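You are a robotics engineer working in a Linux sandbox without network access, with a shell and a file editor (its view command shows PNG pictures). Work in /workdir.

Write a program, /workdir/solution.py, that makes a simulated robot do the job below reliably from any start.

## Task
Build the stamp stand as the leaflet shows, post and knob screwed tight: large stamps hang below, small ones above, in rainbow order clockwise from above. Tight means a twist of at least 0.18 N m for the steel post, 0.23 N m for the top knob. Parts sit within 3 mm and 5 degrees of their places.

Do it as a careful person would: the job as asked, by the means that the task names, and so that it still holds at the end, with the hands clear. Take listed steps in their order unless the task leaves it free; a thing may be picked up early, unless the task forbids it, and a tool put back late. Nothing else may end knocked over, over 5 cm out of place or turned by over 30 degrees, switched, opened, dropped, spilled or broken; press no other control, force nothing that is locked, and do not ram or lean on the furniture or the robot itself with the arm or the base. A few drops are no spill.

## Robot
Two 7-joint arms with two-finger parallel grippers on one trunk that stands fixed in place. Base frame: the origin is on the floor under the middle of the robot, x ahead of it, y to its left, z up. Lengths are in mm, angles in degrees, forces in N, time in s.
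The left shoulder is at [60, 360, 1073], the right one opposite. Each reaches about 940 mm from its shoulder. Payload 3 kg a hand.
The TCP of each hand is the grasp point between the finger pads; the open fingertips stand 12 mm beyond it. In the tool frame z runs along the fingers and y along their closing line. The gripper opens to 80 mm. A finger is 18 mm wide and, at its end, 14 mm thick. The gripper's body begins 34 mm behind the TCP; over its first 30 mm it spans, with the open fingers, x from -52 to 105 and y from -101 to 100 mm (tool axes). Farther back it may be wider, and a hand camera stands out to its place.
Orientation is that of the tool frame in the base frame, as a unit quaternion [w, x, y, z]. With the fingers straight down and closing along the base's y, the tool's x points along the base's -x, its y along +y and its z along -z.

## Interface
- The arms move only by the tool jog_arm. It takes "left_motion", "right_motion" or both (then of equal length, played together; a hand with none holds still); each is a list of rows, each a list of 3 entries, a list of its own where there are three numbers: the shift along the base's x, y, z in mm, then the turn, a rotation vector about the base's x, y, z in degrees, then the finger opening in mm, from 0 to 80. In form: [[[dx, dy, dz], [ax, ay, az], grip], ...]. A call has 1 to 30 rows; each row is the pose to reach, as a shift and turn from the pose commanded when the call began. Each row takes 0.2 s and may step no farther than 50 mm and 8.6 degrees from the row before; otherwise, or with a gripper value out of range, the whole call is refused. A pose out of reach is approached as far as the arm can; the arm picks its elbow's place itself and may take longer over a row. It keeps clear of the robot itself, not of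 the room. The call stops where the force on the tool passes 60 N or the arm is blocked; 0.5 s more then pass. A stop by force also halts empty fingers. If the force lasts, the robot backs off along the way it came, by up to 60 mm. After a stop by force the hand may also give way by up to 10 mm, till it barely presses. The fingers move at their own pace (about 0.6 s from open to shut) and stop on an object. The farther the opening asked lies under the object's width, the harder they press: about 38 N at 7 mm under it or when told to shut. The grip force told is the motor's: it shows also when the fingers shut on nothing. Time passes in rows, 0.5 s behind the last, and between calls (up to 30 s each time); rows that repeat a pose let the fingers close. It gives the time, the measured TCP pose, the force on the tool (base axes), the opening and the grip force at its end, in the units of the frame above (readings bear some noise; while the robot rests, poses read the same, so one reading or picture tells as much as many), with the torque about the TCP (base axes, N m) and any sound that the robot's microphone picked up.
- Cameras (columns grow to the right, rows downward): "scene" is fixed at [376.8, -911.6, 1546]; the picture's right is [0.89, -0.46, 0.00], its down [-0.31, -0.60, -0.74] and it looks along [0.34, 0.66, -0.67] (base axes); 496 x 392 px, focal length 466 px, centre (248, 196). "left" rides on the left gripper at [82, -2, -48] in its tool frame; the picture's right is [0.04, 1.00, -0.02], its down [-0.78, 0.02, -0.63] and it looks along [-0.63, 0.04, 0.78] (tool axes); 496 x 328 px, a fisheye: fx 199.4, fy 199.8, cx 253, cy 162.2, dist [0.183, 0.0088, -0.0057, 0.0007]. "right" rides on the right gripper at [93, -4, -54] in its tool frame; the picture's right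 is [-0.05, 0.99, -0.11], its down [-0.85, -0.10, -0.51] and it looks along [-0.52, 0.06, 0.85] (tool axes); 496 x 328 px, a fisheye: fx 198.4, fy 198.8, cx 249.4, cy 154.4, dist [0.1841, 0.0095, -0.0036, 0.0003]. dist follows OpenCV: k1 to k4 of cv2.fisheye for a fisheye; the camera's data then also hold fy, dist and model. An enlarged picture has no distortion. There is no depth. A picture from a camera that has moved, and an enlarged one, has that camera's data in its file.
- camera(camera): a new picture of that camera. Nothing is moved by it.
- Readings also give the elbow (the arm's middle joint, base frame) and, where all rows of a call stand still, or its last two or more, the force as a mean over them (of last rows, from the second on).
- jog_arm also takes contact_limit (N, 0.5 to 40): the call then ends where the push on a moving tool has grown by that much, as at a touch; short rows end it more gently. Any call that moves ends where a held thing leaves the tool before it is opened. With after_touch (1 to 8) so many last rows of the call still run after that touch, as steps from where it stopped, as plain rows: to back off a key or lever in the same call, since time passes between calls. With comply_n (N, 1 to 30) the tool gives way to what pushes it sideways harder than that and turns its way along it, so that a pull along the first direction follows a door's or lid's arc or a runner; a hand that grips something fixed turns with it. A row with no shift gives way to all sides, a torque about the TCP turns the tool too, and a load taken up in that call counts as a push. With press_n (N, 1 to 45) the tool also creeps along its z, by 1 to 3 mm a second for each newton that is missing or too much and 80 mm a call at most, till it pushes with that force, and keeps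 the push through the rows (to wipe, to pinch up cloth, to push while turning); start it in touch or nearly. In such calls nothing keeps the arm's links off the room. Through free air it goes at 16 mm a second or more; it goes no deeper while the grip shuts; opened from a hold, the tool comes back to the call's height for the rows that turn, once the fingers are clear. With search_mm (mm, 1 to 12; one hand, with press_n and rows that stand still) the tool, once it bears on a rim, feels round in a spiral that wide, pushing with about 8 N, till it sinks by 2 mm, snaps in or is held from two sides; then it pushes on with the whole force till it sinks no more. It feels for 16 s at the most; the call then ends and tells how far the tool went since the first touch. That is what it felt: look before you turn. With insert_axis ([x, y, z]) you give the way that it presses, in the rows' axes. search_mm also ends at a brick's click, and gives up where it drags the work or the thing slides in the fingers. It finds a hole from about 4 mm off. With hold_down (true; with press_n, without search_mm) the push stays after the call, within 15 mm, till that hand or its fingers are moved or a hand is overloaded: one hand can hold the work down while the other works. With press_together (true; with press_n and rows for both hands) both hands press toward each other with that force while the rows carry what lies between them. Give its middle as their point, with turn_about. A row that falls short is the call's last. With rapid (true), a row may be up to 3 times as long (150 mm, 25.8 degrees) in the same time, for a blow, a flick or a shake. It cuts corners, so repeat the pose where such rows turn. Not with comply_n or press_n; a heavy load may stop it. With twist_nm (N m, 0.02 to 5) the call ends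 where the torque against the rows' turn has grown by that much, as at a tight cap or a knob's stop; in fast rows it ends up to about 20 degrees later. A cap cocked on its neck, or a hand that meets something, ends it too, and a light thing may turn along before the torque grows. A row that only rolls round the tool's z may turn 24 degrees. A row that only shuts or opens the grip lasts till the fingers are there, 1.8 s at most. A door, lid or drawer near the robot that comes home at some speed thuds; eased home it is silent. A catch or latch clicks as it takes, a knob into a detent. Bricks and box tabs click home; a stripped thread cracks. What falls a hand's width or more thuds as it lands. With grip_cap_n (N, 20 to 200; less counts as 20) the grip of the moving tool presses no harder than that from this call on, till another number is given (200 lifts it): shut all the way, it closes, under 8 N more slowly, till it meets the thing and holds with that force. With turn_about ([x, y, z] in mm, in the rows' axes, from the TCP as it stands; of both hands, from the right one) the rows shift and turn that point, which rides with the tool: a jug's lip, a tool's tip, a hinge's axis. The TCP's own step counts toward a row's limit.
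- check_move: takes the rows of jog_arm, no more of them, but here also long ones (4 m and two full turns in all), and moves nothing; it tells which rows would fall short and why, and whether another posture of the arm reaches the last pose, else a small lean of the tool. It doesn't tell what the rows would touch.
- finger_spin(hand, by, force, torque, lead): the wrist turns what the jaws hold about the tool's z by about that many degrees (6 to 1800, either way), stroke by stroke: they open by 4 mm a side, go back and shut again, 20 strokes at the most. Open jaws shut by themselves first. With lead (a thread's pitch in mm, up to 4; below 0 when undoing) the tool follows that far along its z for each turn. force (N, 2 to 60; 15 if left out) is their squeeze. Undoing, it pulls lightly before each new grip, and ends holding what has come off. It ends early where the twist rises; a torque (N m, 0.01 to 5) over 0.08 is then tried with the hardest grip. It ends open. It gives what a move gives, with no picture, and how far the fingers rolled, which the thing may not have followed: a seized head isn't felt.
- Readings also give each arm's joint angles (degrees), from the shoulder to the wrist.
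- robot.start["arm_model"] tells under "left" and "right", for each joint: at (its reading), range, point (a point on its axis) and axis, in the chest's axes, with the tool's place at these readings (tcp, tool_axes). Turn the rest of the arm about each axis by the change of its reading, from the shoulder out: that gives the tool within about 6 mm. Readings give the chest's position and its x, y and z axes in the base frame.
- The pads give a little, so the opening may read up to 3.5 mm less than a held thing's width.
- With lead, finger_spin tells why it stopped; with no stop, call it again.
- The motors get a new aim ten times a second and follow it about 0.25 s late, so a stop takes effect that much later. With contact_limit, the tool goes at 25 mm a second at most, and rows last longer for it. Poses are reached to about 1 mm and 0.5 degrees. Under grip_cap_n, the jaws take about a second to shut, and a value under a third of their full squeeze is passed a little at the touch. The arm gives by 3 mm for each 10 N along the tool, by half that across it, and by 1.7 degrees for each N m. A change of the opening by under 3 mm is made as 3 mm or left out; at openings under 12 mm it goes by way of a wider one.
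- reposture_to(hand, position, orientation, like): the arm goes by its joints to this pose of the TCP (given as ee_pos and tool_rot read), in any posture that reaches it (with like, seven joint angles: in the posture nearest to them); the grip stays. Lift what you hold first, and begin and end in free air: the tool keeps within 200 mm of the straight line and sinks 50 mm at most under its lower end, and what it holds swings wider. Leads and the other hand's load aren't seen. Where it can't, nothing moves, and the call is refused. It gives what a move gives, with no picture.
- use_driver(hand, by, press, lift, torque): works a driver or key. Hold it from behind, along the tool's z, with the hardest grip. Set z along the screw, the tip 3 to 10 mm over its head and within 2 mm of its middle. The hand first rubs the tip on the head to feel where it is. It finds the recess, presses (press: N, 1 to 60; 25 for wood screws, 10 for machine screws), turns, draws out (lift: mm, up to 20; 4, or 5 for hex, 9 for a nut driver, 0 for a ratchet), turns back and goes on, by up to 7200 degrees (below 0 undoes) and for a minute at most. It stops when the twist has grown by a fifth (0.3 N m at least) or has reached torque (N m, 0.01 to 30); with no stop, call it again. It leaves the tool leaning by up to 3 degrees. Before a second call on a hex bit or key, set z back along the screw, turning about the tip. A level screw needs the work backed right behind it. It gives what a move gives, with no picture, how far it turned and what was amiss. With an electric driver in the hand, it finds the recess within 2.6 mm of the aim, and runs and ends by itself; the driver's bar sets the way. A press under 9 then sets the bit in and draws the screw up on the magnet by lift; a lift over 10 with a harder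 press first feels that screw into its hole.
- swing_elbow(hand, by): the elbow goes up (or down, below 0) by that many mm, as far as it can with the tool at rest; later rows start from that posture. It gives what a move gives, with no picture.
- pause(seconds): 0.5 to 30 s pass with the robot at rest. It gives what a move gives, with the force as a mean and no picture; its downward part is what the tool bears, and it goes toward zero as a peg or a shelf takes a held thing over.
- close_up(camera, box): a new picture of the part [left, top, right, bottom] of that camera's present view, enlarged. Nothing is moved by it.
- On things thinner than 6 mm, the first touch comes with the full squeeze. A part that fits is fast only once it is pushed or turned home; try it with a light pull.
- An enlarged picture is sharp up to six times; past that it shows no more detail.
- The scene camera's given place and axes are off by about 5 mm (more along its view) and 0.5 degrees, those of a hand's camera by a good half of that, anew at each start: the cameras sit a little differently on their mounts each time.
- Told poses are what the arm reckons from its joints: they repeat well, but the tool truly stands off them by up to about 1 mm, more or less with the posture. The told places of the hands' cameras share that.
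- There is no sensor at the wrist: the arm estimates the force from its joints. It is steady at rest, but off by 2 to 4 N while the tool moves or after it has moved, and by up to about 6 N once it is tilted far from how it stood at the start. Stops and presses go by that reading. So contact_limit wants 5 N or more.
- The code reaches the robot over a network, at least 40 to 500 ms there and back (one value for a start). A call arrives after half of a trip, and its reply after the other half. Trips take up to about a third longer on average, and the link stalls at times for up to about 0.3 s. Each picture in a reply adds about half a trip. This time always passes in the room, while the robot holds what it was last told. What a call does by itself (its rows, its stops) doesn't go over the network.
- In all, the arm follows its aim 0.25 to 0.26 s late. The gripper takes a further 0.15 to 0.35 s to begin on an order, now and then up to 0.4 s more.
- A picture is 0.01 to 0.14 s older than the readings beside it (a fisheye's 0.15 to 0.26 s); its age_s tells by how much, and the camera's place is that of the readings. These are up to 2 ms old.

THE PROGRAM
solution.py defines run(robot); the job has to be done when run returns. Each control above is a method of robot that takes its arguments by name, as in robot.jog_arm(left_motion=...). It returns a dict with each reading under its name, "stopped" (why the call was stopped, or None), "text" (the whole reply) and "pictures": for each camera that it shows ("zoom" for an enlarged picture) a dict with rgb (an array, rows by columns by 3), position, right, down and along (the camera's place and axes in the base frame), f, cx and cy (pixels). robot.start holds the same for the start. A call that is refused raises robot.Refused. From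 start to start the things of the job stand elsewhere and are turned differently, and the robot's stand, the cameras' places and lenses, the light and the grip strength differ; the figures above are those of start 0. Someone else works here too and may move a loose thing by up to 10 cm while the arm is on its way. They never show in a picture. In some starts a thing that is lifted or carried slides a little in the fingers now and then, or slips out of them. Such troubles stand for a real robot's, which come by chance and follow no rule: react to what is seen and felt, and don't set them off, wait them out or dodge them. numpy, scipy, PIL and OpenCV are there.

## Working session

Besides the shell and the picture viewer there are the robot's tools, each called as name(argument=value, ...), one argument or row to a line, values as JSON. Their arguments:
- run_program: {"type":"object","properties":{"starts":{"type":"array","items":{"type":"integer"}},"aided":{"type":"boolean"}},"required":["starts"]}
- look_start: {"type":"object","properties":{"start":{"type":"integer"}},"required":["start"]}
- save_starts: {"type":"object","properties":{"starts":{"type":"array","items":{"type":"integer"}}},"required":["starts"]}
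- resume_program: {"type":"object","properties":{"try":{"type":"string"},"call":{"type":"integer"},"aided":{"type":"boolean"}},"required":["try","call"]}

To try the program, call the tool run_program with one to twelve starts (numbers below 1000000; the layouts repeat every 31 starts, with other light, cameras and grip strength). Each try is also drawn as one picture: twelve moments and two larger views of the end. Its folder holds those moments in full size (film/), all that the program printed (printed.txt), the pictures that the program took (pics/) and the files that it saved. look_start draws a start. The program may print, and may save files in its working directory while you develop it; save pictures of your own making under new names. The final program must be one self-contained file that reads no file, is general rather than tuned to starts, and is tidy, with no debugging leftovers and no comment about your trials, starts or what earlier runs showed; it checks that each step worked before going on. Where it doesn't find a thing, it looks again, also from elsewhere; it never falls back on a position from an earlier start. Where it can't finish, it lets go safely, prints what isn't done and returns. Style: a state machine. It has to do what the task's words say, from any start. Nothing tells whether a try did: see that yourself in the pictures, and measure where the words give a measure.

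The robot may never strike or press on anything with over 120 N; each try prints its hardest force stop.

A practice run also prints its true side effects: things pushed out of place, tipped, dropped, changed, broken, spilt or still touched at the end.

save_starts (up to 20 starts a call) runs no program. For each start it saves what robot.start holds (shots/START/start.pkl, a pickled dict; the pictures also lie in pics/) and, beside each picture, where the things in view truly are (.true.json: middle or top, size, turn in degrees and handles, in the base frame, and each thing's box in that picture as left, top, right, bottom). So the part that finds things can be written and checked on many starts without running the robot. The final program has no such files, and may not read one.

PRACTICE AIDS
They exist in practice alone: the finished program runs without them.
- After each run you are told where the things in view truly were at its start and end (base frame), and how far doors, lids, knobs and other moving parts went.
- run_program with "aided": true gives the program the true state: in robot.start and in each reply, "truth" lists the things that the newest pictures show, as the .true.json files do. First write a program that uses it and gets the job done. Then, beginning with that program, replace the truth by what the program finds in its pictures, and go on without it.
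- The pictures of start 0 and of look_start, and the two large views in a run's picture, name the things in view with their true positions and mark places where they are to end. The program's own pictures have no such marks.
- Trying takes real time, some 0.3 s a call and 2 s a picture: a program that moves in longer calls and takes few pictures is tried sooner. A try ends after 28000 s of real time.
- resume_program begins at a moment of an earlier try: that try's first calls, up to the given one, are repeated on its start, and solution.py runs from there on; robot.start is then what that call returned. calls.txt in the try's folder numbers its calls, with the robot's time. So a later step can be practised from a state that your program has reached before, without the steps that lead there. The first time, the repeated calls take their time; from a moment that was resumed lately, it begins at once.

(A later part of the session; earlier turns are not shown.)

```bash
cd /workdir/dev; cat e_scene.py d_arm.py
```

```text
# ---------------------------------------------------------------- the scene

STEPS = ("large disc", "post", "large stamp", "small disc", "knob", "small stamp")
CARRIER = {
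    "large disc": ("foot", SHOULDER), "post": ("large disc", HUB_TOP), "large stamp": ("large disc", PLATE - HEAD_UNDER),
    "small disc": ("post", SHOULDER), "knob": ("small disc", HUB_TOP), "small stamp": ("small disc", PLATE - HEAD_UNDER),
}
STUD_OF = {"large disc": "foot", "post": "foot", "small disc": "post", "knob": "post"}
MONITOR_BEHIND = 215.0


def step_of(part):
    return STEPS.index(part.kind)


@functools.lru_cache(maxsize=None)
def surface_points(kind):
    points = []
    for _, radius, low, high in Part(kind, pose(), 1.0).cylinders():
        for z in np.linspace(low, high, int((high - low) / 16) + 2):
            for r in np.arange(radius, 3.0, -12.0) if z == high else [radius]:
                points.append(heading(np.linspace(0, 360, 6 + int(0.55 * r), endpoint=False)) * r + Z * z)
    return np.concatenate(points)


def sheet_points(corner, across, up, step):
    a, b = np.meshgrid(*(np.linspace(0, 1, int(norm(side) / step) + 2) for side in (across, up)))
    return corner + np.outer(a, across) + np.outer(b, up)


def move_together(parts, motion):
    for part in parts:
        part.T = motion @ part.T


class Scene:
    """What is known of the desk: the stand so far, the loose parts and those yet to be found."""

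    def __init__(self, desk, foot, discs, leaflet):
        self.desk, self.leaflet = desk, leaflet
        self.stand, self.loose = [foot], list(discs)
        self.missing = [Part(kind, foot.T, foot.scale, colour) for kind in OTHER_SIZE for colour in RAINBOW]
        self.missing += [Part(kind, foot.T, foot.scale) for kind in ("post", "knob")]
        self.stand_known = True
        self.area, self.block = None, None
        width, slope = (LEAFLET_WIDTH + 8) * Y, turn(Y * LEAFLET_LEAN) @ Z * LEAFLET_LENGTH
        self.fixed = apply(leaflet, np.concatenate([
            sheet_points(-width / 2 - 5 * X, width, slope, 12.0),
            sheet_points(-width / 2 + 5 * Z, width, X * slope[0], 25.0),
            sheet_points(MONITOR_BEHIND * X - 420 * Y, 760 * Y, 430 * Z, 22.0)]))

    @property
    def foot(self):
        return self.stand[0]

    @property
    def lead(self):
        """The part by which the stand is measured: its uppermost disc, or the bare foot."""
        return self.mounted("small disc") or self.mounted("large disc") or self.foot

    @property
    def known(self):
        return self.stand + self.loose

    def mounted(self, kind):
        return next((part for part in self.stand if part.kind == kind), None)

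    def put(self, part, group=None):
        """Files the part under the stand, the loose or the missing parts; under none while it is held."""
        for parts in (self.stand, self.loose, self.missing):
            if part in parts and part.kind != "foot":
                parts.remove(part)
        if group is not None and part.kind != "foot":
            group.append(part)

    def set_measures(self, desk, scale):
        for part in self.known + self.missing:
            part.T, part.scale = pose([*part.origin[:2], desk], part.T[:3, :3]), scale
        self.desk = desk

    def mark_out(self):
        """Notes the area that the kit lies in, which is sure to be desk, and the post's block."""
        points = np.concatenate([part.origin + RING * part.radius for part in self.known])
        self.area = cv2.convexHull(np.float32(points[:, :2]))
        post = next((part for part in self.loose if part.kind == "post"), None)
        if post is not None:
            self.block = post.origin.copy()
            self.fixed = np.concatenate([self.fixed, post.origin + np.outer([0, 8, 16, 24], Z)])

    def obstacles(self, without=()):
        parts = [part for part in self.known if part not in without]
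        return np.concatenate([self.fixed] + [apply(part.T, surface_points(part.kind) * part.scale) for part in parts])

    def obstacles_near(self, part, origin, on_stand):
        """What is in the way of the part at this place. On the stand, its own seat isn't."""
        points = self.obstacles([part])
        far = norm((points - origin)[:, :2])
        if on_stand:
            far[far < np.where(self.mounted(CARRIER[part.kind][0]).distance(points) < 1, 45, 20)] = np.inf
        return points[far < 420]

    def cleared(self, until=None):
        """The scene without its loose parts, and with the stand built up to the turn of the part `until`."""
        future = copy.copy(self)
        future.stand, future.loose = list(self.stand), []
        for part in sorted(self.loose, key=step_of) if until else ():
            if step_of(part) < step_of(until) + bool(until.colour):
                future.stand += [part.at(turned(future.place_of(part), Z * angle, self.foot.origin)) for angle in (0, 30)]
        return future

    def place_of(self, part):
        """The pose in which the part belongs on the stand. A stamp's x axis points out of its slot."""
        kind, height = CARRIER[part.kind]
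        carrier = self.mounted(kind)
        if not part.colour:
            yaw = (self.mounted("large disc") or part).yaw
            return pose([*self.mounted(STUD_OF[part.kind]).origin[:2], carrier.point(height)[2]], turn(Z * yaw))
        yaw = carrier.yaw - 60 * RAINBOW.index(part.colour)
        return pose(carrier.point(height) + heading(yaw) * (carrier.radius - SEAT_DEPTH * part.scale), turn(Z * yaw))

    def off_place(self, part):
        """How far the part is shifted from its place, and how far its slots are turned from the lower disc's."""
        place = self.place_of(part)
        return part.origin - place[:3, 3], wrap(part.yaw - bearing(place[:3, 0]), 60) * (part.kind == "small disc")

    def sits_well(self, part, most_shift=1.8, most_angle=2.0):
        shift, angle = self.off_place(part)
        return abs(angle) < most_angle and (not part.colour or norm(shift) < most_shift)

    def find_on_stand(self, part, view):
        """Measures a disc on its stud or a stamp in its slot. False if it isn't there."""
        place, others = self.place_of(part), self.known
        for out in (0, 6, 12, 18) if part.colour else (0,):
            trial = part.at(pose(place[:3, 3] + out * place[:3, 0], turn(Z * part.yaw)))
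            if not part.colour:
                turn_to_slots(trial, [view])
            fit([trial], [view], desk_freedoms(trial) + (slide(Z),) * (not part.colour), others)
            if trial.score >= GOOD_FIT and abs(trial.origin[2] - place[2, 3]) < 3.5:
                yaw = bearing(place[:3, 0]) + wrap(trial.yaw - bearing(place[:3, 0]), 60)
                part.T = pose(trial.origin, turn(Z * yaw))
                if not part.colour:
                    move_together(set(self.stand) - {part}, pose((part.origin - place[:3, 3]) * [1, 1, 0]))
                return True
        return False

    def is_desk(self, spot, radius):
        return cv2.pointPolygonTest(self.area, tuple(spot[:2]), True) > radius - 25

    def free_spots(self, part, room):
        """Places on the desk with this much room all round."""
        spots = work_grid(12.0, self.desk).reshape(-1, 3)
        spots = spots[[self.is_desk(spot, part.radius) for spot in spots]]
        points = self.obstacles([part])
        gaps = cKDTree(points[points[:, 2] < self.desk + 130, :2]).query(spots[:, :2])[0]
        if self.block is not None:
            gaps = np.minimum(gaps, norm(spots - self.block) - 65)
        return spots[gaps > room], gaps[gaps > room]

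    def observe(self, view, held=()):
        """Brings the scene up to date with a view."""
        view.leaflet = self.leaflet
        if all(part.kind != "foot" for part in held):
            self.follow_stand(view, held)
        for part in list(self.loose):
            others = [*self.known, *held]
            if view.pixels_per_mm(part.centre) > 0.75 and Outline(part, view, others).share > (0.35 if part.kind in PLATES else 0.6):
                trial = part.at(part.T)
                part.score = fit([trial], [view], desk_freedoms(part), others, reach=4.0)
                if part.score >= GOOD_FIT:
                    part.T = trial.T
                elif part.score < 0.35:
                    self.put(part, self.missing)
        self.look_for_missing([view], held)

    def look_for_missing(self, views, held=()):
        for view in views:
            view.leaflet = self.leaflet
        for part in list(self.missing):
            may_be_mounted = self.stand_known and part.kind not in SCREWED and self.mounted(CARRIER[part.kind][0])
            if may_be_mounted and self.find_on_stand(part, views[-1]):
                self.put(part, self.stand)
        for fallen in (False, True):
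            for sought in list(self.missing):
                found = find(sought, views, self.desk, [*self.known, *held], fallen)
                if found is not None and (found.score >= SURE_FIT or len(views) > 1 and not fallen):
                    part = self.identify(found, views) if sought.colour else sought
                    part.T, part.score = found.T, found.score
                    self.put(part, self.loose)

    def identify(self, stamp, views):
        """Which of the missing stamps this one is, by its hue and by where they were last seen."""
        hue = hue_of(stamp, views, self.known)
        return min((part for part in self.missing if (part.kind, part.hues) == (stamp.kind, stamp.hues)),
                   key=lambda part: abs(part.hue - hue) - 30 * (norm(part.origin - stamp.origin) < 10))

    def follow_stand(self, view, held):
        """Measures the stand, and looks for it if it isn't where it was."""
        if self.stand_known:
            shown = [part for part in self.stand[::-1] if part.kind in PLATES and view.pixels_per_mm(part.centre) > 0.75
                     and unit(view.T[:3, 3] - part.origin)[2] > 0.28 and Outline(part, view, [*self.known, *held]).share > 0.3]
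            self.stand_known = not shown or any(self.fit_stand(part, part.T, view, held) for part in shown)
        if not self.stand_known:
            lead = self.lead
            guesses = [lead] + candidates(lead, [view], lead.origin[2], others=self.loose, most=3)
            guesses += candidates(self.foot, [view], self.desk, others=self.loose, most=3)
            places = (self.likeliest_turn(lead, np.r_[guess.origin[:2], lead.origin[2]], view) for guess in guesses)
            self.stand_known = any(self.fit_stand(lead, T, view, held, 12.0) for T in places)

    def fit_stand(self, plate, T, view, held, reach=5.0):
        """Fits one of the stand's plates, beginning at the pose T. Only the uppermost one makes fine corrections."""
        T = shifted(T, Z * (self.desk - self.foot.origin[2]))
        others = [*(part.at(T @ inverse(plate.T) @ part.T) for part in self.stand), *self.loose, *held]
        trial, freedoms = plate.at(T), (*desk_freedoms(plate), 0.15 * slide(Z))
        if fit([trial], [view], freedoms, others, reach) < 0.85 and "disc" in plate.kind:
            second = trial.at(trial.T)
            turn_to_slots(second, [view])
            if fit([second], [view], freedoms, others) > trial.score + 0.03:
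                trial = second
        if trial.score >= SURE_FIT and (plate is self.lead or norm(trial.origin - plate.origin) > 4):
            move_together(self.stand, trial.T @ inverse(plate.T))
        return trial.score >= SURE_FIT

    def follow_lower_tier(self, view):
        """Measures how the large disc and its stamps are turned against the small disc."""
        tier = [part for part in self.stand if part.kind.startswith("large")]
        trials = [[part.at(turned(part.T, Z * angle, tier[0].origin)) for part in tier] for angle in (0, 7, 14)]
        best = max(trials, key=lambda trial: fit(trial, [view], desk_freedoms(tier[0]), self.known))
        if best[0].score >= SURE_FIT:
            move_together(tier, best[0].T @ inverse(tier[0].T))

    def likeliest_turn(self, lead, origin, view):
        """The pose of the stand's leading part at this place, turned by its slots and the stamps' colours."""
        trial = lead.at(pose(origin, lead.T[:3, :3]))
        if "disc" in lead.kind:
            turn_to_slots(trial, [view])

        def colours_seen(T):
            heads = [(part.hues, apply(T @ inverse(lead.T), part.point(HEAD_TOP - 5) + RING * 7)) for part in self.stand if part.colour]
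            return sum((view.sees(head) & (view.tint(view.project(head), hues) > 0.45)).mean() for hues, head in heads)

        step = max(range(-2, 4), key=lambda step: colours_seen(turned(trial.T, Z * 60 * step)) - 0.15 * np.sqrt(abs(step)))
        return turned(trial.T, Z * 60 * step)


# ---------------------------------------------------------------- the arms

DOWN = np.diag([-1.0, 1.0, -1.0])
WRIST_BACK, WRIST_ASIDE = 207.0, 88.0
LEAST_STRETCH, EASY_STRETCH, MOST_STRETCH = 260.0, 695.0, 714.0
ROLL_RANGE = {"left": (-185.0, 95.0), "right": (-95.0, 185.0)}
USUAL_POSTURE = (-38.0, 0.0, 145.0, 0.0, 72.0)
ROW_MM, ROW_DEGREES, MOST_ROWS, FULL_OPENING = 42.0, 8.0, 30, 80.0
WIDE_BOX = (95.0, 0.0, 405.0, 260.0)


class Trouble(Exception):
    """A move or a check didn't go as planned."""


class NoWay(Trouble):
    """A move wasn't made, since there is no clear way within reach."""


def tool_axes(yaw, tilt=0.0):
    """Fingers down, the camera looking toward `yaw`, the fingertips tilted that way by `tilt`."""
    return turn(Z * yaw) @ turn(-Y * tilt) @ DOWN


def eased(rows, ramp=3):
    """Shares of a way, row by row, that take about `rows` rows at full speed and begin and end gently."""
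    if rows <= 0:
        return np.ones(1)
    for count in itertools.count(1):
        k = np.arange(1, count + 1)
        speeds = np.minimum(np.minimum(k, k[::-1]) / ramp, 1)
        if speeds.sum() >= rows:
            return np.cumsum(speeds) / speeds.sum()


class Arm:
    """One arm with its gripper and its camera."""

    def __init__(self, robot, hand, readings):
        self.robot, self.hand, self.readings = robot, hand, readings
        self.side = 1 if hand == "left" else -1
        self.shoulder = np.array(readings["chest position"]) + [60.0, 360.0 * self.side, 0.0]
        self.lens = robot.start["pictures"][hand]
        self.mount = inverse(self.T) @ camera_pose(self.lens)
        self.white = None
        self.opening, self.lost_hold = self.gap, False

    @property
    def T(self):
        w, *vector = self.readings[f"{self.hand}_tool_rot"]
        return pose(self.readings[f"{self.hand}_ee_pos"], Rotation.from_quat([*vector, w]).as_matrix())

    @property
    def gap(self):
        return self.readings[f"{self.hand}_finger_gap"]

    @property
    def twisted(self):
        return abs(self.readings[f"{self.hand}_joint angles"][2]) > 70

    def azimuth(self, point):
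        return bearing(point - self.shoulder)

    def attitude(self, T):
        """The tool's lean (a rotation vector) and its yaw, counted the way that the wrist can roll."""
        return swing(-Z, T[:3, 2]), self.azimuth(T[:3, 3]) + self.roll(T)

    def roll(self, T):
        """How far the tool's yaw is from the direction in which the arm reaches out."""
        middle = sum(ROLL_RANGE[self.hand]) / 2
        yaw = np.degrees(np.arctan2(-T[1, 0] - T[0, 1], T[1, 1] - T[0, 0]))
        return middle + wrap(yaw - self.azimuth(T[:3, 3]) - middle)

    def stretch(self, T):
        """The distance from the shoulder to the wrist."""
        flange = T[:3, 3] - WRIST_BACK * T[:3, 2] - self.shoulder
        along = flange @ T[:3, 2]
        return np.hypot(along, norm(flange - along * T[:3, 2]) - WRIST_ASIDE)

    def reaches(self, T, leeway=0.0):
        low, high = ROLL_RANGE[self.hand]
        return low - leeway <= self.roll(T) <= high + leeway and LEAST_STRETCH - leeway < self.stretch(T) < MOST_STRETCH + leeway / 4

    def way(self, start, end, step=ROW_MM, ramp=3):
        """The poses, row by row, of a straight move."""
        (lean, yaw), (end_lean, end_yaw) = self.attitude(start), self.attitude(end)
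        shift = end[:3, 3] - start[:3, 3]
        turning = abs(end_yaw - yaw) + 0.6 * norm(end_lean - lean)
        shares = eased(max(norm(shift) / step, max(turning, 1.2 * norm(end_lean - lean)) / ROW_DEGREES), ramp)
        return [pose(start[:3, 3] + k * shift, turn(lean + k * (end_lean - lean)) @ tool_axes(yaw + k * (end_yaw - yaw)))
                for k in shares]

    def rows(self, start, poses):
        """The poses as rows of a jog. Turns past half a circle go on the way that they began."""
        rows, vector = [], np.zeros(3)
        for T in poses:
            short = turn_vector(T[:3, :3] @ start[:3, :3].T)
            long = short - 360 * unit(short)
            vector = long if norm(long - vector) < norm(short - vector) else short
            rows.append([(T[:3, 3] - start[:3, 3]).tolist(), vector.tolist(), float(min(self.opening, FULL_OPENING))])
        return rows

    def call(self, control, **arguments):
        reply = getattr(self.robot, control)(**arguments)
        self.readings.update(reply)
        return reply

    def play(self, poses, **options):
        """Runs through the poses, one to a row. Returns why the move was stopped, if it was."""
        for first in range(0, len(poses), MOST_ROWS):
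            rows = self.rows(poses[first - 1] if first else self.T, poses[first:first + MOST_ROWS])
            reply = self.call("jog_arm", **{f"{self.hand}_motion": rows}, **options)
            if reply["stopped"]:
                self.lost_hold |= "left the tool" in reply["stopped"]
                return reply["stopped"]
        return None

    def through(self, stations, step=ROW_MM, ramp=2):
        stations = (self.T, *stations)
        return [T for a, b in zip(stations, stations[1:]) for T in self.way(a, b, step, ramp)]

    def can_go(self, *stations):
        """Whether the robot itself finds the way through the stations within reach."""
        poses = self.through(stations)
        poses = poses[::-int(np.ceil(len(poses) / MOST_ROWS))][::-1]
        return "every row is in reach" in self.robot.check_move(**{f"{self.hand}_motion": self.rows(self.T, poses)})["text"]

    def move(self, *stations, step=ROW_MM):
        """Goes through the stations in straight lines, through free air."""
        stopped = self.play(self.through(stations, step))
        if not stopped and not self.is_at(stations[-1]) and self.is_at(stations[-1], 12.0):
            stopped = self.play(self.through(stations[-1:], step))
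        if stopped or not self.is_at(stations[-1]):
            raise Trouble(f"the {self.hand} arm didn't arrive ({stopped or 'out of reach'})")

    def creep(self, *stations, step=5.0, limit=10.0):
        """Goes slowly through the stations. Returns whether it was stopped by a touch on the way."""
        stopped = self.play(self.through(stations, step, ramp=1), contact_limit=limit)
        if self.lost_hold:
            raise Trouble(f"the {self.hand} hand lost its hold")
        return bool(stopped)

    def is_at(self, T, tolerance=4.0):
        return norm(self.T[:3, 3] - T[:3, 3]) < tolerance and norm(turn_vector(self.T[:3, :3] @ T[:3, :3].T)) < tolerance

    def unwind(self):
        """Brings the arm back into its usual posture, with the fingers down. It needs free air all round."""
        position = self.T[:3, 3]
        orientation = np.roll(Rotation.from_matrix(tool_axes(0.0)).as_quat(), 1)
        with contextlib.suppress(self.robot.Refused):
            self.call("reposture_to", hand=self.hand, position=position.tolist(), orientation=orientation.tolist(),
                      like=[float(self.azimuth(position)), *USUAL_POSTURE, float(self.azimuth(position))])

    def grip(self, opening):
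        self.opening = opening
        self.play([self.T])
        self.lost_hold = False

    def picture(self, box=WIDE_BOX):
        return self.robot.close_up(camera=self.hand, box=[float(edge) for edge in box])["pictures"]["zoom"]

    def box_around(self, point, radius):
        """The part of the fisheye picture that shows a ball of this radius."""
        centre = apply(inverse(self.T @ self.mount), point)
        across = unit(np.cross(Y, centre))
        rim = centre + radius * np.array([across, -across, np.cross(unit(centre), across), np.cross(across, unit(centre))])
        angle = np.radians(angle_between(rim, Z))[:, None]
        spread = angle * (1 + sum(k * angle ** (2 * n + 2) for n, k in enumerate(self.lens["dist"])))
        pixels = [self.lens["cx"], self.lens["cy"]] + self.lens["f"] * spread * unit(rim[:, :2])
        size = np.array(self.lens["rgb"].shape[1::-1])
        return np.r_[np.clip(pixels.min(0), 0, size - 60), np.clip(pixels.max(0), 60, size)]

    def look(self, point=None, radius=None):
        """An enlarged view of the ball round a point, or a wide view."""
        self.call("pause", seconds=0.5)
        picture = self.picture() if point is None else self.picture(self.box_around(point, radius))
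        if self.white is None:
            self.white = white_of(picture)
        return View(picture, self.T, self.mount, self.gap, self.white)
```

```bash
cd /workdir/dev; cat a_shapes.py; cat z_dev.py; cat lg tr rp.py
```

```text
"""Builds the stamp stand: large disc, post, large stamps, small disc, knob, small stamps.

The parts are found by fitting their outlines to pictures from the hand cameras. Every move is
checked against a model of the arm and of the things on the desk. A state machine goes through
the leaflet's steps and checks each one before it begins the next.

Lengths are in mm, angles in degrees, forces in N. Poses are 4 x 4 matrices in the base frame.
"""
import collections
import contextlib
import copy
import functools
import itertools

import cv2
import numpy as np
from scipy import ndimage
from scipy.spatial import cKDTree
from scipy.spatial.transform import Rotation

HANDS = ("left", "right")
RAINBOW = ("red", "orange", "yellow", "green", "blue", "purple")
WARM, GREENISH, COLD = (-50.0, 90.0), (90.0, 185.0), (185.0, 310.0)
HUE_FAMILY = dict(zip(RAINBOW, (WARM, WARM, WARM, GREENISH, COLD, COLD)))
USUAL_HUE = dict(zip(RAINBOW, (-5.0, 24.0, 50.0, 137.0, 226.0, 264.0)))
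X, Y, Z = np.eye(3)


# ---------------------------------------------------------------- geometry

def norm(v):
    return np.sqrt(np.einsum("...i,...i", v, v))


def unit(v):
    return v / np.maximum(norm(v), 1e-9)[..., None]


def wrap(angle, period=360.0):
    return (angle + period / 2) % period - period / 2


def bearing(v):
    return np.degrees(np.arctan2(v[..., 1], v[..., 0]))


def heading(angle):
    a = np.radians(angle)
    return np.stack([np.cos(a), np.sin(a), 0 * a], -1)


def angle_between(a, b):
    return np.degrees(np.arccos(np.clip((unit(a) * unit(b)).sum(-1), -1, 1)))


def turn(vector):
    return Rotation.from_rotvec(vector, degrees=True).as_matrix()


def turn_vector(matrix):
    return Rotation.from_matrix(matrix).as_rotvec(degrees=True)


def swing(a, b):
    """The smallest turn, as a rotation vector, that takes direction a to direction b."""
    return unit(np.cross(a, b) + 1e-9 * X) * angle_between(a, b)


def pose(position=(0, 0, 0), rotation=None):
    T = np.eye(4)
    T[:3, 3] = position
    if rotation is not None:
        T[:3, :3] = rotation
    return T


def inverse(T):
    return np.linalg.inv(T)


def apply(T, points):
    return points @ T[:3, :3].T + T[:3, 3]


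def shifted(T, shift):
    return pose(T[:3, 3] + shift, T[:3, :3])


def turned(T, vector, about=None):
    """The pose T turned by a rotation vector about a point (its own origin if none is given)."""
    R = turn(vector)
    about = T[:3, 3] if about is None else about
    return pose(about + R @ (T[:3, 3] - about), R @ T[:3, :3])


# ---------------------------------------------------------------- the parts
# The kit's proportions at scale 1; the scale itself is measured. A part is a stack of convex
# pieces round its z axis, each with a material and a profile of (radius, height) points.

PLATE, HUB_TOP = 4.0, 16.0
SHOULDER, STUD_TOP = 81.3, 110.0
HEAD_UNDER, HEAD_TOP, HEAD_RADIUS = 50.0, 72.0, 11.15
KNOB_UNDER, KNOB_TOP, KNOB_RADIUS = 14.8, 28.9, 15.7
SEAT_DEPTH, SLOT_HALF, MOUTH_DEPTH, MOUTH_HALF = 21.6, 5.9, 6.0, 10.1
THREAD_PITCH, POST_BLOCK = 1.25, 12.0
LEAFLET_WIDTH, LEAFLET_LENGTH, LEAFLET_LEAN = 410.0, 302.0, 30.0


def cylinder(radius, low, high):
    return [(radius, low), (radius, high)]


def stamp_pieces(r):
    return [("wood", [(r - 0.8, 0.0), (r, 3.0), (r, 14.2), (r - 1.5, 16.0), (5.0, 20.0)]),
            ("paint", cylinder(4.28, 20.0, HEAD_UNDER)),
            ("paint", [(9.7, HEAD_UNDER), (HEAD_RADIUS, 50.9), (HEAD_RADIUS, 70.3), (9.8, HEAD_TOP)])]


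def disc_pieces(r):
    return [("black", cylinder(r, 0.0, PLATE)), ("black", cylinder(15.0, PLATE, HUB_TOP))]


STUD = ("steel", [(3.95, SHOULDER), (3.95, 107.0), (2.3, STUD_TOP)])
SHAPES = {
    "foot": [("black", [(67.2, 0.0), (68.0, 1.0), (68.0, 7.9), (66.0, 10.6), (14.0, 16.0)]),
             ("black", cylinder(10.9, 16.0, SHOULDER)),
             STUD],
    "post": [("steel", cylinder(12.3, 0.0, 17.6)),
             ("steel", cylinder(8.9, 17.6, 61.5)),
             ("steel", cylinder(12.3, 61.5, SHOULDER)),
             STUD],
    "knob": [("light", cylinder(10.0, 0.0, KNOB_UNDER)),
             ("black", [(KNOB_RADIUS, KNOB_UNDER), (KNOB_RADIUS, 27.0), (14.8, KNOB_TOP)])],
    "large disc": disc_pieces(84.0),
    "small disc": disc_pieces(70.0),
    "large stamp": stamp_pieces(18.0),
    "small stamp": stamp_pieces(12.0),
}
SCREWED, PLATES = ("post", "knob"), ("foot", "large disc", "small disc")
KEY_PIECE = {"foot": 0, "post": 2, "knob": 1, "large disc": 0, "small disc": 0, "large stamp": 2, "small stamp": 2}
GRIP_PIECE = {**KEY_PIECE, "foot": 1, "large disc": 1, "small disc": 1}


def disc_outline(radius):
    """Points on the rim and in the six slots of a disc, with the outward normal at each."""
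    seat = radius - SEAT_DEPTH
    lip = np.array([np.sqrt(radius ** 2 - MOUTH_HALF ** 2), MOUTH_HALF, 0])
    throat = np.array([radius - MOUTH_DEPTH, SLOT_HALF, 0])
    half = [(seat * X + SLOT_HALF * heading(a), -heading(a)) for a in (165.0, 135.0, 105.0)]
    half += [(x * X + SLOT_HALF * Y, -Y) for x in np.linspace(seat + 2, throat[0] - 1.5, 4)]
    half += [((lip + throat) / 2, unit(np.cross(lip - throat, Z)))]
    half += [(radius * heading(a), heading(a)) for a in np.linspace(bearing(lip) + 2, 28.5, 7)]
    half = np.array(half)
    slot = np.concatenate([half, half * [1, -1, 1]])
    whole = np.concatenate([slot @ turn(Z * 60 * k).T for k in range(6)])
    return whole[:, 0], whole[:, 1]


class Part:
    """One part of the kit, with the pose that it is believed to have."""

    def __init__(self, kind, T, scale, colour=None):
        self.kind, self.T, self.scale, self.colour = kind, T, scale, colour
        self.hues, self.hue, self.score = HUE_FAMILY.get(colour), USUAL_HUE.get(colour), 0.0

    def __str__(self):
        return self.kind.replace(" ", f" {self.colour} ") if self.colour else self.kind

    def at(self, T):
        twin = copy.copy(self)
        twin.T = T
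        return twin

    @property
    def origin(self):
        return self.T[:3, 3]

    @property
    def axis(self):
        return self.T[:3, 2]

    @property
    def yaw(self):
        return bearing(self.T[:3, 0])

    @property
    def radius(self):
        return self.scale * max(r for _, profile in SHAPES[self.kind] for r, _ in profile)

    @property
    def height(self):
        return self.scale * SHAPES[self.kind][-1][1][-1][1]

    @property
    def centre(self):
        return self.origin + self.axis * self.height / 2

    def point(self, height):
        """The point on the axis at a height given in the kit's proportions."""
        return self.origin + self.axis * height * self.scale

    def cylinders(self):
        """The pieces as plain cylinders: material, radius, lower end, upper end."""
        pieces = []
        for material, profile in SHAPES[self.kind]:
            radius = max(r for r, _ in profile)
            heights = [h for r, h in profile if r > 0.5 * radius]
            pieces.append((material, radius * self.scale, heights[0] * self.scale, heights[-1] * self.scale))
        return pieces

    @property
    def grip_width(self):
        return 2 * self.cylinders()[GRIP_PIECE[self.kind]][1]

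    @property
    def upright(self):
        return self.axis[2] > 0.9

    @property
    def lowest(self):
        """The height of the part's lowest point."""
        up = self.axis[2]
        return self.origin[2] + min(min(low * up, high * up) - radius * np.sqrt(max(0.0, 1 - up * up))
                                    for _, radius, low, high in self.cylinders())

    def distance(self, points):
        """The distance of each point from the part, below zero inside it."""
        local = apply(inverse(self.T), points)
        gaps = np.array([(norm(local[..., :2]) - radius, abs(local[..., 2] - (low + high) / 2) - (high - low) / 2)
                         for _, radius, low, high in self.cylinders()])
        return (np.linalg.norm(np.maximum(gaps, 0), axis=1) + np.minimum(gaps.max(1), 0)).min(0)


# ================================================================ DEV LOGGING (not in the final file)
import pickle, time, traceback, types, base64, io
np.set_printoptions(precision=1, suppress=True, linewidth=200)
LOG = open('log.txt', 'w'); DV = types.SimpleNamespace(n=0, t=0.0, truth={}, job=None, pic=0, depth=0)
def log(*a): print('%4d %5.0f' % (DV.n, DV.t), *a, file=LOG, flush=True)
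def plain(job):
    sc = job.scene; ps = sc.stand + sc.loose + sc.missing
    if job.part is not None and job.part not in ps: ps = ps + [job.part]
    ix = lambda L: [ps.index(p) for p in L]
    return dict(parts=[dict(p.__dict__) for p in ps], groups={k: ix(getattr(sc, k)) for k in ('stand', 'loose', 'missing')},
                scene={k: v for k, v in sc.__dict__.items() if k not in ('stand', 'loose', 'missing')}, tight=ix(job.tight),
                arms=[dict(mount=a.mount, white=a.white, opening=a.opening, lens=a.lens) for a in job.arms], arm=job.arms.index(job.arm),
                readings={k: v for k, v in job.arm.readings.items() if k not in ('pictures', 'truth')}, hold=job.hold, relay=job.relay, more=dict(wound=job.wound, inspected=job.inspected, spin=job.spin),
                part=None if job.part is None else ps.index(job.part), n=DV.n)
def restore(robot, d):
    robot.start = dict(d['readings'], pictures={h: a['lens'] for h, a in zip(HANDS, d['arms'])})
    job = Job(robot); ps = []
    for e in d['parts']:
        ps.append(Part(e['kind'], e['T'], e['scale'], e['colour'])); ps[-1].__dict__.update(e, hues=ps[-1].hues)
    sc = job.scene = Scene(d['scene']['desk'], ps[0], [], d['scene']['leaflet']); sc.__dict__.update(d['scene'])
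    for k, v in d['groups'].items(): setattr(sc, k, [ps[i] for i in v])
    for a, e in zip(job.arms, d['arms']): a.__dict__.update(e); job.measures[a] = (sc.desk, ps[0].scale)
    job.planner = Planner(sc, job.arms); job.tight = {ps[i] for i in d['tight']}; job.arm = job.arms[d['arm']]
    job.hold, job.relay, job.part = d['hold'], d['relay'], None if d['part'] is None else ps[d['part']]; DV.n = d['n']; job.__dict__.update(d.get('more', {}))
    return job
class Spy:
    def __init__(s, robot): s.r = robot; s.start = robot.start; s.Refused = robot.Refused
    def __getattr__(s, name):
        def f(**kw):
            DV.n += 1; r = getattr(s.r, name)(**kw); DV.t = r.get('time', DV.t)
            for t in r.get('truth') or []: DV.truth[t['name']] = t
            h = 'left' if 'left_motion' in kw else kw.get('hand', 'right')
            if name == 'check_move' and 'every row' not in r['text']: log('   CHECK', r['text'][:400].replace('\n', ' '), DV.job.arm.readings[h + '_joint angles'])
            if name in ('jog_arm', 'reposture_to'):
                o = {k: v for k, v in kw.items() if 'motion' not in k}
                extra = [l for l in r['text'].split('\n') if not l.startswith(('time', 'left', 'right', 'chest', 'stopped'))]
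                log('    .' if not (r['stopped'] or extra) else '    !', h[0], len(kw.get(h + '_motion', [])), *o.items(), r[h + '_ee_pos'], 'F', r[h + '_ft_force'], 'Mz', r[h + '_moment'][2], 'gap', r[h + '_finger_gap'], r[h + '_grasp_force'], 'q', np.round(r[h + '_joint angles']).astype(int), (r['stopped'] or '')[:90], ' '.join(extra)[:250])
            if name == 'close_up': DV.last = r['pictures']['zoom']
            return r
        return f
def tname(p): return {'foot': 'stamp stand foot', 'post': 'steel post', 'knob': 'top knob'}.get(p.kind, str(p).replace(' disc', ' slotted disc'))
def terr(p):
    t = DV.truth.get(tname(p))
    return '' if not t else f"err {p.centre - t['centre']} tilt {t['tilt']} yaw {t['yaw']}" + (f" dyaw {wrap(p.yaw - t['yaw'] - 30, 60):.1f}" if 'disc' in p.kind else '')
def patch(owner, name, after=None, before=None):
    old = getattr(owner, name) if owner else globals()[name]
    def new(*a, **k):
        if before: before(*a, **k)
        t = time.process_time(); r = old(*a, **k); DV.cpu = time.process_time() - t
        if after: after(r, *a, **k)
        return r
    new.__name__ = name
    setattr(owner, name, new) if owner else globals().__setitem__(name, new)
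def state(name):
    old = getattr(Job, name)
    def new(job):
        if name in ('choose', 'deliver', 'screw', 'recover') and job.scene: pickle.dump(plain(job), open(f'st_{DV.n:04d}.pkl', 'wb'))
        log(name.upper(), job.part, job.arm.hand)
        if DV.n > STOP_CALL or DV.t > STOP_TIME or (name == 'choose' and job.hold is None and len(job.scene.stand) >= STOP_STAND and job.scene.stand[-1].kind not in SCREWED): return None
        try: return old(job)
        except (Trouble, job.robot.Refused) as e: log('  TROUBLE', repr(e)); raise
    new.__name__ = name; setattr(Job, name, new)
for _n in 'survey calibrate take_stock search choose fetch deliver set_down mount hang check adjust screw run_down tighten move_stand remeasure inspect recover finish'.split(): state(_n)
def _look(view, arm, *a, **k):
    job = DV.job; DV.pic = DV.n
    p = dict(DV.last); p['rgb'] = cv2.imencode('.png', np.ascontiguousarray(p['rgb']))[1]
    d = plain(job) if job.scene else None
    if d:
        for e in d['arms']: e['lens'] = {**e['lens'], 'rgb': None}
    pickle.dump(dict(picture=p, tool=view.tool, mount=view.mount, gap=view.gap, white=arm.white, state=d, truth=dict(DV.truth)), open(f'v_{DV.n:04d}.pkl', 'wb'))
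patch(Arm, 'look', _look)
patch(Scene, 'fit_stand', lambda r, sc, lead, T, view, *a: log('  stand', lead, r, '%.2f' % DV.fit, 'el %.2f' % unit(view.T[:3, 3] - lead.origin)[2], 'moved', lead.origin - T[:3, 3], '%.1f' % wrap(lead.yaw - bearing(T[:3, 0])), terr(lead)))
patch(Scene, 'follow_lower_tier', lambda r, sc, v: log('  lower', '%.1f' % sc.off_place(sc.lead)[1], terr(sc.mounted('large disc'))))
patch(None, 'fit', lambda r, *a, **k: setattr(DV, 'fit', r))
patch(None, 'fit_mount', lambda r, p, vs, *a: log('  calib', p, '%.2f scale %.4f' % (r, p.scale), p.origin, terr(p)))
patch(None, 'measure_hold', lambda r, p, hold, view, *a: log('  hold', p, '%.2f' % DV.fit, 'tcp shift', apply(r @ inverse(hold), 0 * Z), 'rot', turn_vector(r[:3, :3] @ hold[:3, :3].T), terr(p.at(view.tool @ r))))
def _on(r, sc, p, *a):
    sh, ang = sc.off_place(p); pl = sc.place_of(p); s = ''
    c = DV.truth.get(tname(sc.mounted(CARRIER[p.kind][0]))); t = DV.truth.get(tname(p))
    if c and t and p.colour:
        d = np.subtract(t['centre'], c['centre']); rr = norm(d[:2]); s = 'TRUE r %+.1f t %+.1f' % (rr - (sc.mounted(CARRIER[p.kind][0]).radius - SEAT_DEPTH * p.scale), rr * np.radians(wrap(bearing(d) - c['yaw'] - 30, 60)))
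    log('  placed', p, r, '%.2f' % DV.fit, 'off', sh @ pl[:3, :3], '%.1f' % ang, s, terr(p))
patch(Scene, 'find_on_stand', _on)
patch(Scene, 'put', None, lambda sc, p, g=None: (g is sc.missing or p in sc.missing and sc.area is not None) and log('  LOST' if g is sc.missing else '  FOUND', p, '%.2f' % p.score, p.origin, p.axis, terr(p)))
patch(Planner, 'next_move', lambda r, pl, g: log('  plan turn', r[0], r[1] and (str(r[1].part), r[1].arm.hand, r[1].tilt, round(r[1].arm.roll(r[1].T)), round(r[1].cost, 1)), 'cpu %.1f' % DV.cpu))
def _stroke(r, job, *a, **k):
    s = ''
    if DV.truth and TRUTH_LOOKS:
        job.robot.camera(camera=job.arm.hand); s = [(n.split()[0][:2], DV.truth[n]['centre'], DV.truth[n]['yaw']) for n in ('stamp stand foot', 'large slotted disc', 'steel post', 'small slotted disc') if n in DV.truth]
    log('  stroke', np.round(a), k, '-> %.0f' % r[0], r[1], s)
patch(Job, 'stroke', _stroke)
patch(Job, 'line_up', lambda r, job, *a: log('  way', r and [T[:3, 3] for T in r]))
STOP_CALL, STOP_STAND, TRUTH_LOOKS, RESUME, FIRST = 2500, 99, False, None, 'choose'
STOP_TIME = 1300
def run(robot):
    spy = Spy(robot)
    for t in robot.start.get('truth') or []: DV.truth[t['name']] = t
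    try:
        if RESUME:
            job = DV.job = restore(spy, pickle.loads(base64.b64decode(RESUME))); job.survey = getattr(job, FIRST)
        else: job = DV.job = Job(spy)
        job.run()
    except Exception: log('CRASH', traceback.format_exc()); print('CRASH')
    log('END cpu %.0f' % time.process_time())
#!/bin/bash
# lg run from to [all]
awk -v a=$2 -v b=$3 '$1>=a && $1<=b' /workdir/runs/$1/log.txt | { [ -n "$4" ] && cat || grep -v '     \. '; } | sed -e 's/; the c.*//' -e 's/\.0\([],)]\)/\1/g' -e "s/np.float64//;s/('contact_limit', /(cl /;s/ (left hand)//;s/ (right hand)//;s/the force on the tool changed by as much as was asked/force/;s/the torque grew by the amount asked/twist/;s/  */ /g;s/, /,/g;s/'//g" | cut -c1-${W:-210}
#!/bin/bash
# tr RUNPATTERN : compact list of troubles, adjusts, relays
for d in /workdir/runs/$1; do echo "== $(basename $d) $(tail -1 $d/log.txt | sed 's/  */ /g')"; grep -E 'TROUBLE|ADJUST|SET_DOWN|SEARCH|CRASH|MOVE_STAND|search_mm|reposture' $d/log.txt | sed -e 's/TROUBLE Trouble//;s/ (stopped in row [0-9]* ([a-z]* hand)//;s/; the comm.*//;s/[()"]//g' -e "s/'//g;s/the //g;s/ stamp//g;s/ right$//;s/ left$//;s/large /L/g;s/small /S/g" | awk '{n=$1; $1="";$2=""; sub(/^ +/,""); if($0~/search_mm/)$0="search_mm"; if($0=="SEARCH None")next; if(!($0 in c))o[k++]=$0; c[$0]=c[$0] " " n} END{for(i=0;i<k;i++) printf "%s:%s | ", substr(o[i],1,70), substr(c[o[i]],1,40); print ""}'; done
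"""replay of logged views"""
exec(open('/workdir/dev/vt.py').read().replace('__file__','"/workdir/dev/vt.py"'))
import types
_z=open('/workdir/dev/z_dev.py').read()
DV=types.SimpleNamespace(n=0,truth={})
exec(_z[_z.index('def plain'):_z.index('class Spy')]); exec(_z[_z.index('def tname'):_z.index('def patch')])
def rv(run,n):
    d=pickle.load(open(f'/workdir/runs/{run}/v_{n:04d}.pkl','rb')); p=dict(d['picture']); p['rgb']=cv2.imdecode(p['rgb'],1)
    v=View(p,d['tool'],d['mount'],d['gap'],d['white']); DV.truth=d['truth']; job=None
    if d['state']:
        job=restore(types.SimpleNamespace(),d['state']); v.leaflet=job.scene.leaflet
    return job,v
def rs(run,n): return restore(types.SimpleNamespace(),pickle.load(open(f'/workdir/runs/{run}/st_{n:04d}.pkl','rb')))
def lines(run,word): return [(int(l.split()[0]),l.rstrip()) for l in open(f'/workdir/runs/{run}/log.txt') if word in l and l.split()[0].isdigit()]
def runs(pat): return sorted(os.path.basename(p) for p in glob.glob('/workdir/runs/'+pat))
def near(run,n): return max(int(f[-8:-4]) for f in glob.glob(f'/workdir/runs/{run}/v_*.pkl') if int(f[-8:-4])<=n)
```

```bash
cd /workdir/dev; for s in 5 8 13; do echo == $s; grep -nE 'small disc|knob|lower' /workdir/runs/015_start$s/log.txt | grep -E 'placed small disc|lower|MOUNT knob|TIGHTEN knob|MOVE_STAND' | cut -d: -f2- | cut -c1-150; done
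```

```text
== 5
 366   547   placed small disc True 0.94 off [0.  0.  0.9] -0.3  err [ 0.1  0.3 -0.5] tilt 0 yaw -18.0 dyaw 0.2
 378   564 MOUNT knob left
 416   644 TIGHTEN knob left
 436   712 TIGHTEN knob left
 442   726 TIGHTEN knob left
 453   739   lower -6.3 err [0.2 0.2 0.6] tilt 0 yaw -18.0 dyaw 0.1
 576   924   lower -6.2 err [-0.2 -0.2 -0.2] tilt 0 yaw -78.0 dyaw -0.2
 600   958   lower -6.4 err [ 0.   0.1 -0.2] tilt 0 yaw -78.0 dyaw 0.3
 604   964   lower -6.3 err [ 0.2  0.2 -0.1] tilt 0 yaw -78.0 dyaw -0.1
 608   970   lower -6.6 err [-0.1  0.2 -0.4] tilt 0 yaw -78.0 dyaw 0.4
== 8
 403   613   placed small disc True 0.98 off [0.  0.  0.8] -0.2  err [ 0.3 -0.5 -1. ] tilt 0 yaw 147.0 dyaw 0.4
 415   633 MOUNT knob left
 477   802 TIGHTEN knob right
 488   818   lower -0.1 err [-0.3  0.3 -0.2] tilt 0 yaw 147.0 dyaw 0.3
 623  1020   lower -7.6 err [-0.9  0.1 -0.1] tilt 0 yaw 116.0 dyaw -0.2
 647  1054   lower -7.8 err [-0.8 -0.6 -0. ] tilt 0 yaw 116.0 dyaw 0.0
 651  1060   lower -8.0 err [-0.5 -0.3 -0. ] tilt 0 yaw 116.0 dyaw 0.2
 655  1065   lower -7.6 err [-0.5  0.2 -0. ] tilt 0 yaw 116.0 dyaw -0.1
== 13
 383   651   placed small disc True 0.95 off [0.  0.  0.7] -0.4  err [1.  0.4 0.3] tilt 0 yaw 170.0 dyaw -0.3
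 393   666 MOUNT knob right
 448   838 TIGHTEN knob right
 453   850 TIGHTEN knob right
 464   865   lower -5.5 err [0.1 0.7 0.2] tilt 0 yaw 50.0 dyaw -0.8
 606  1103   lower -5.6 err [0.1 1.4 0.3] tilt 0 yaw 49.0 dyaw 0.1
 610  1109   lower -5.7 err [0.4 0.2 0.3] tilt 0 yaw 49.0 dyaw 0.2
 614  1115   lower -5.5 err [-0.6 -0.4  0.3] tilt 0 yaw 49.0 dyaw 0.1
```

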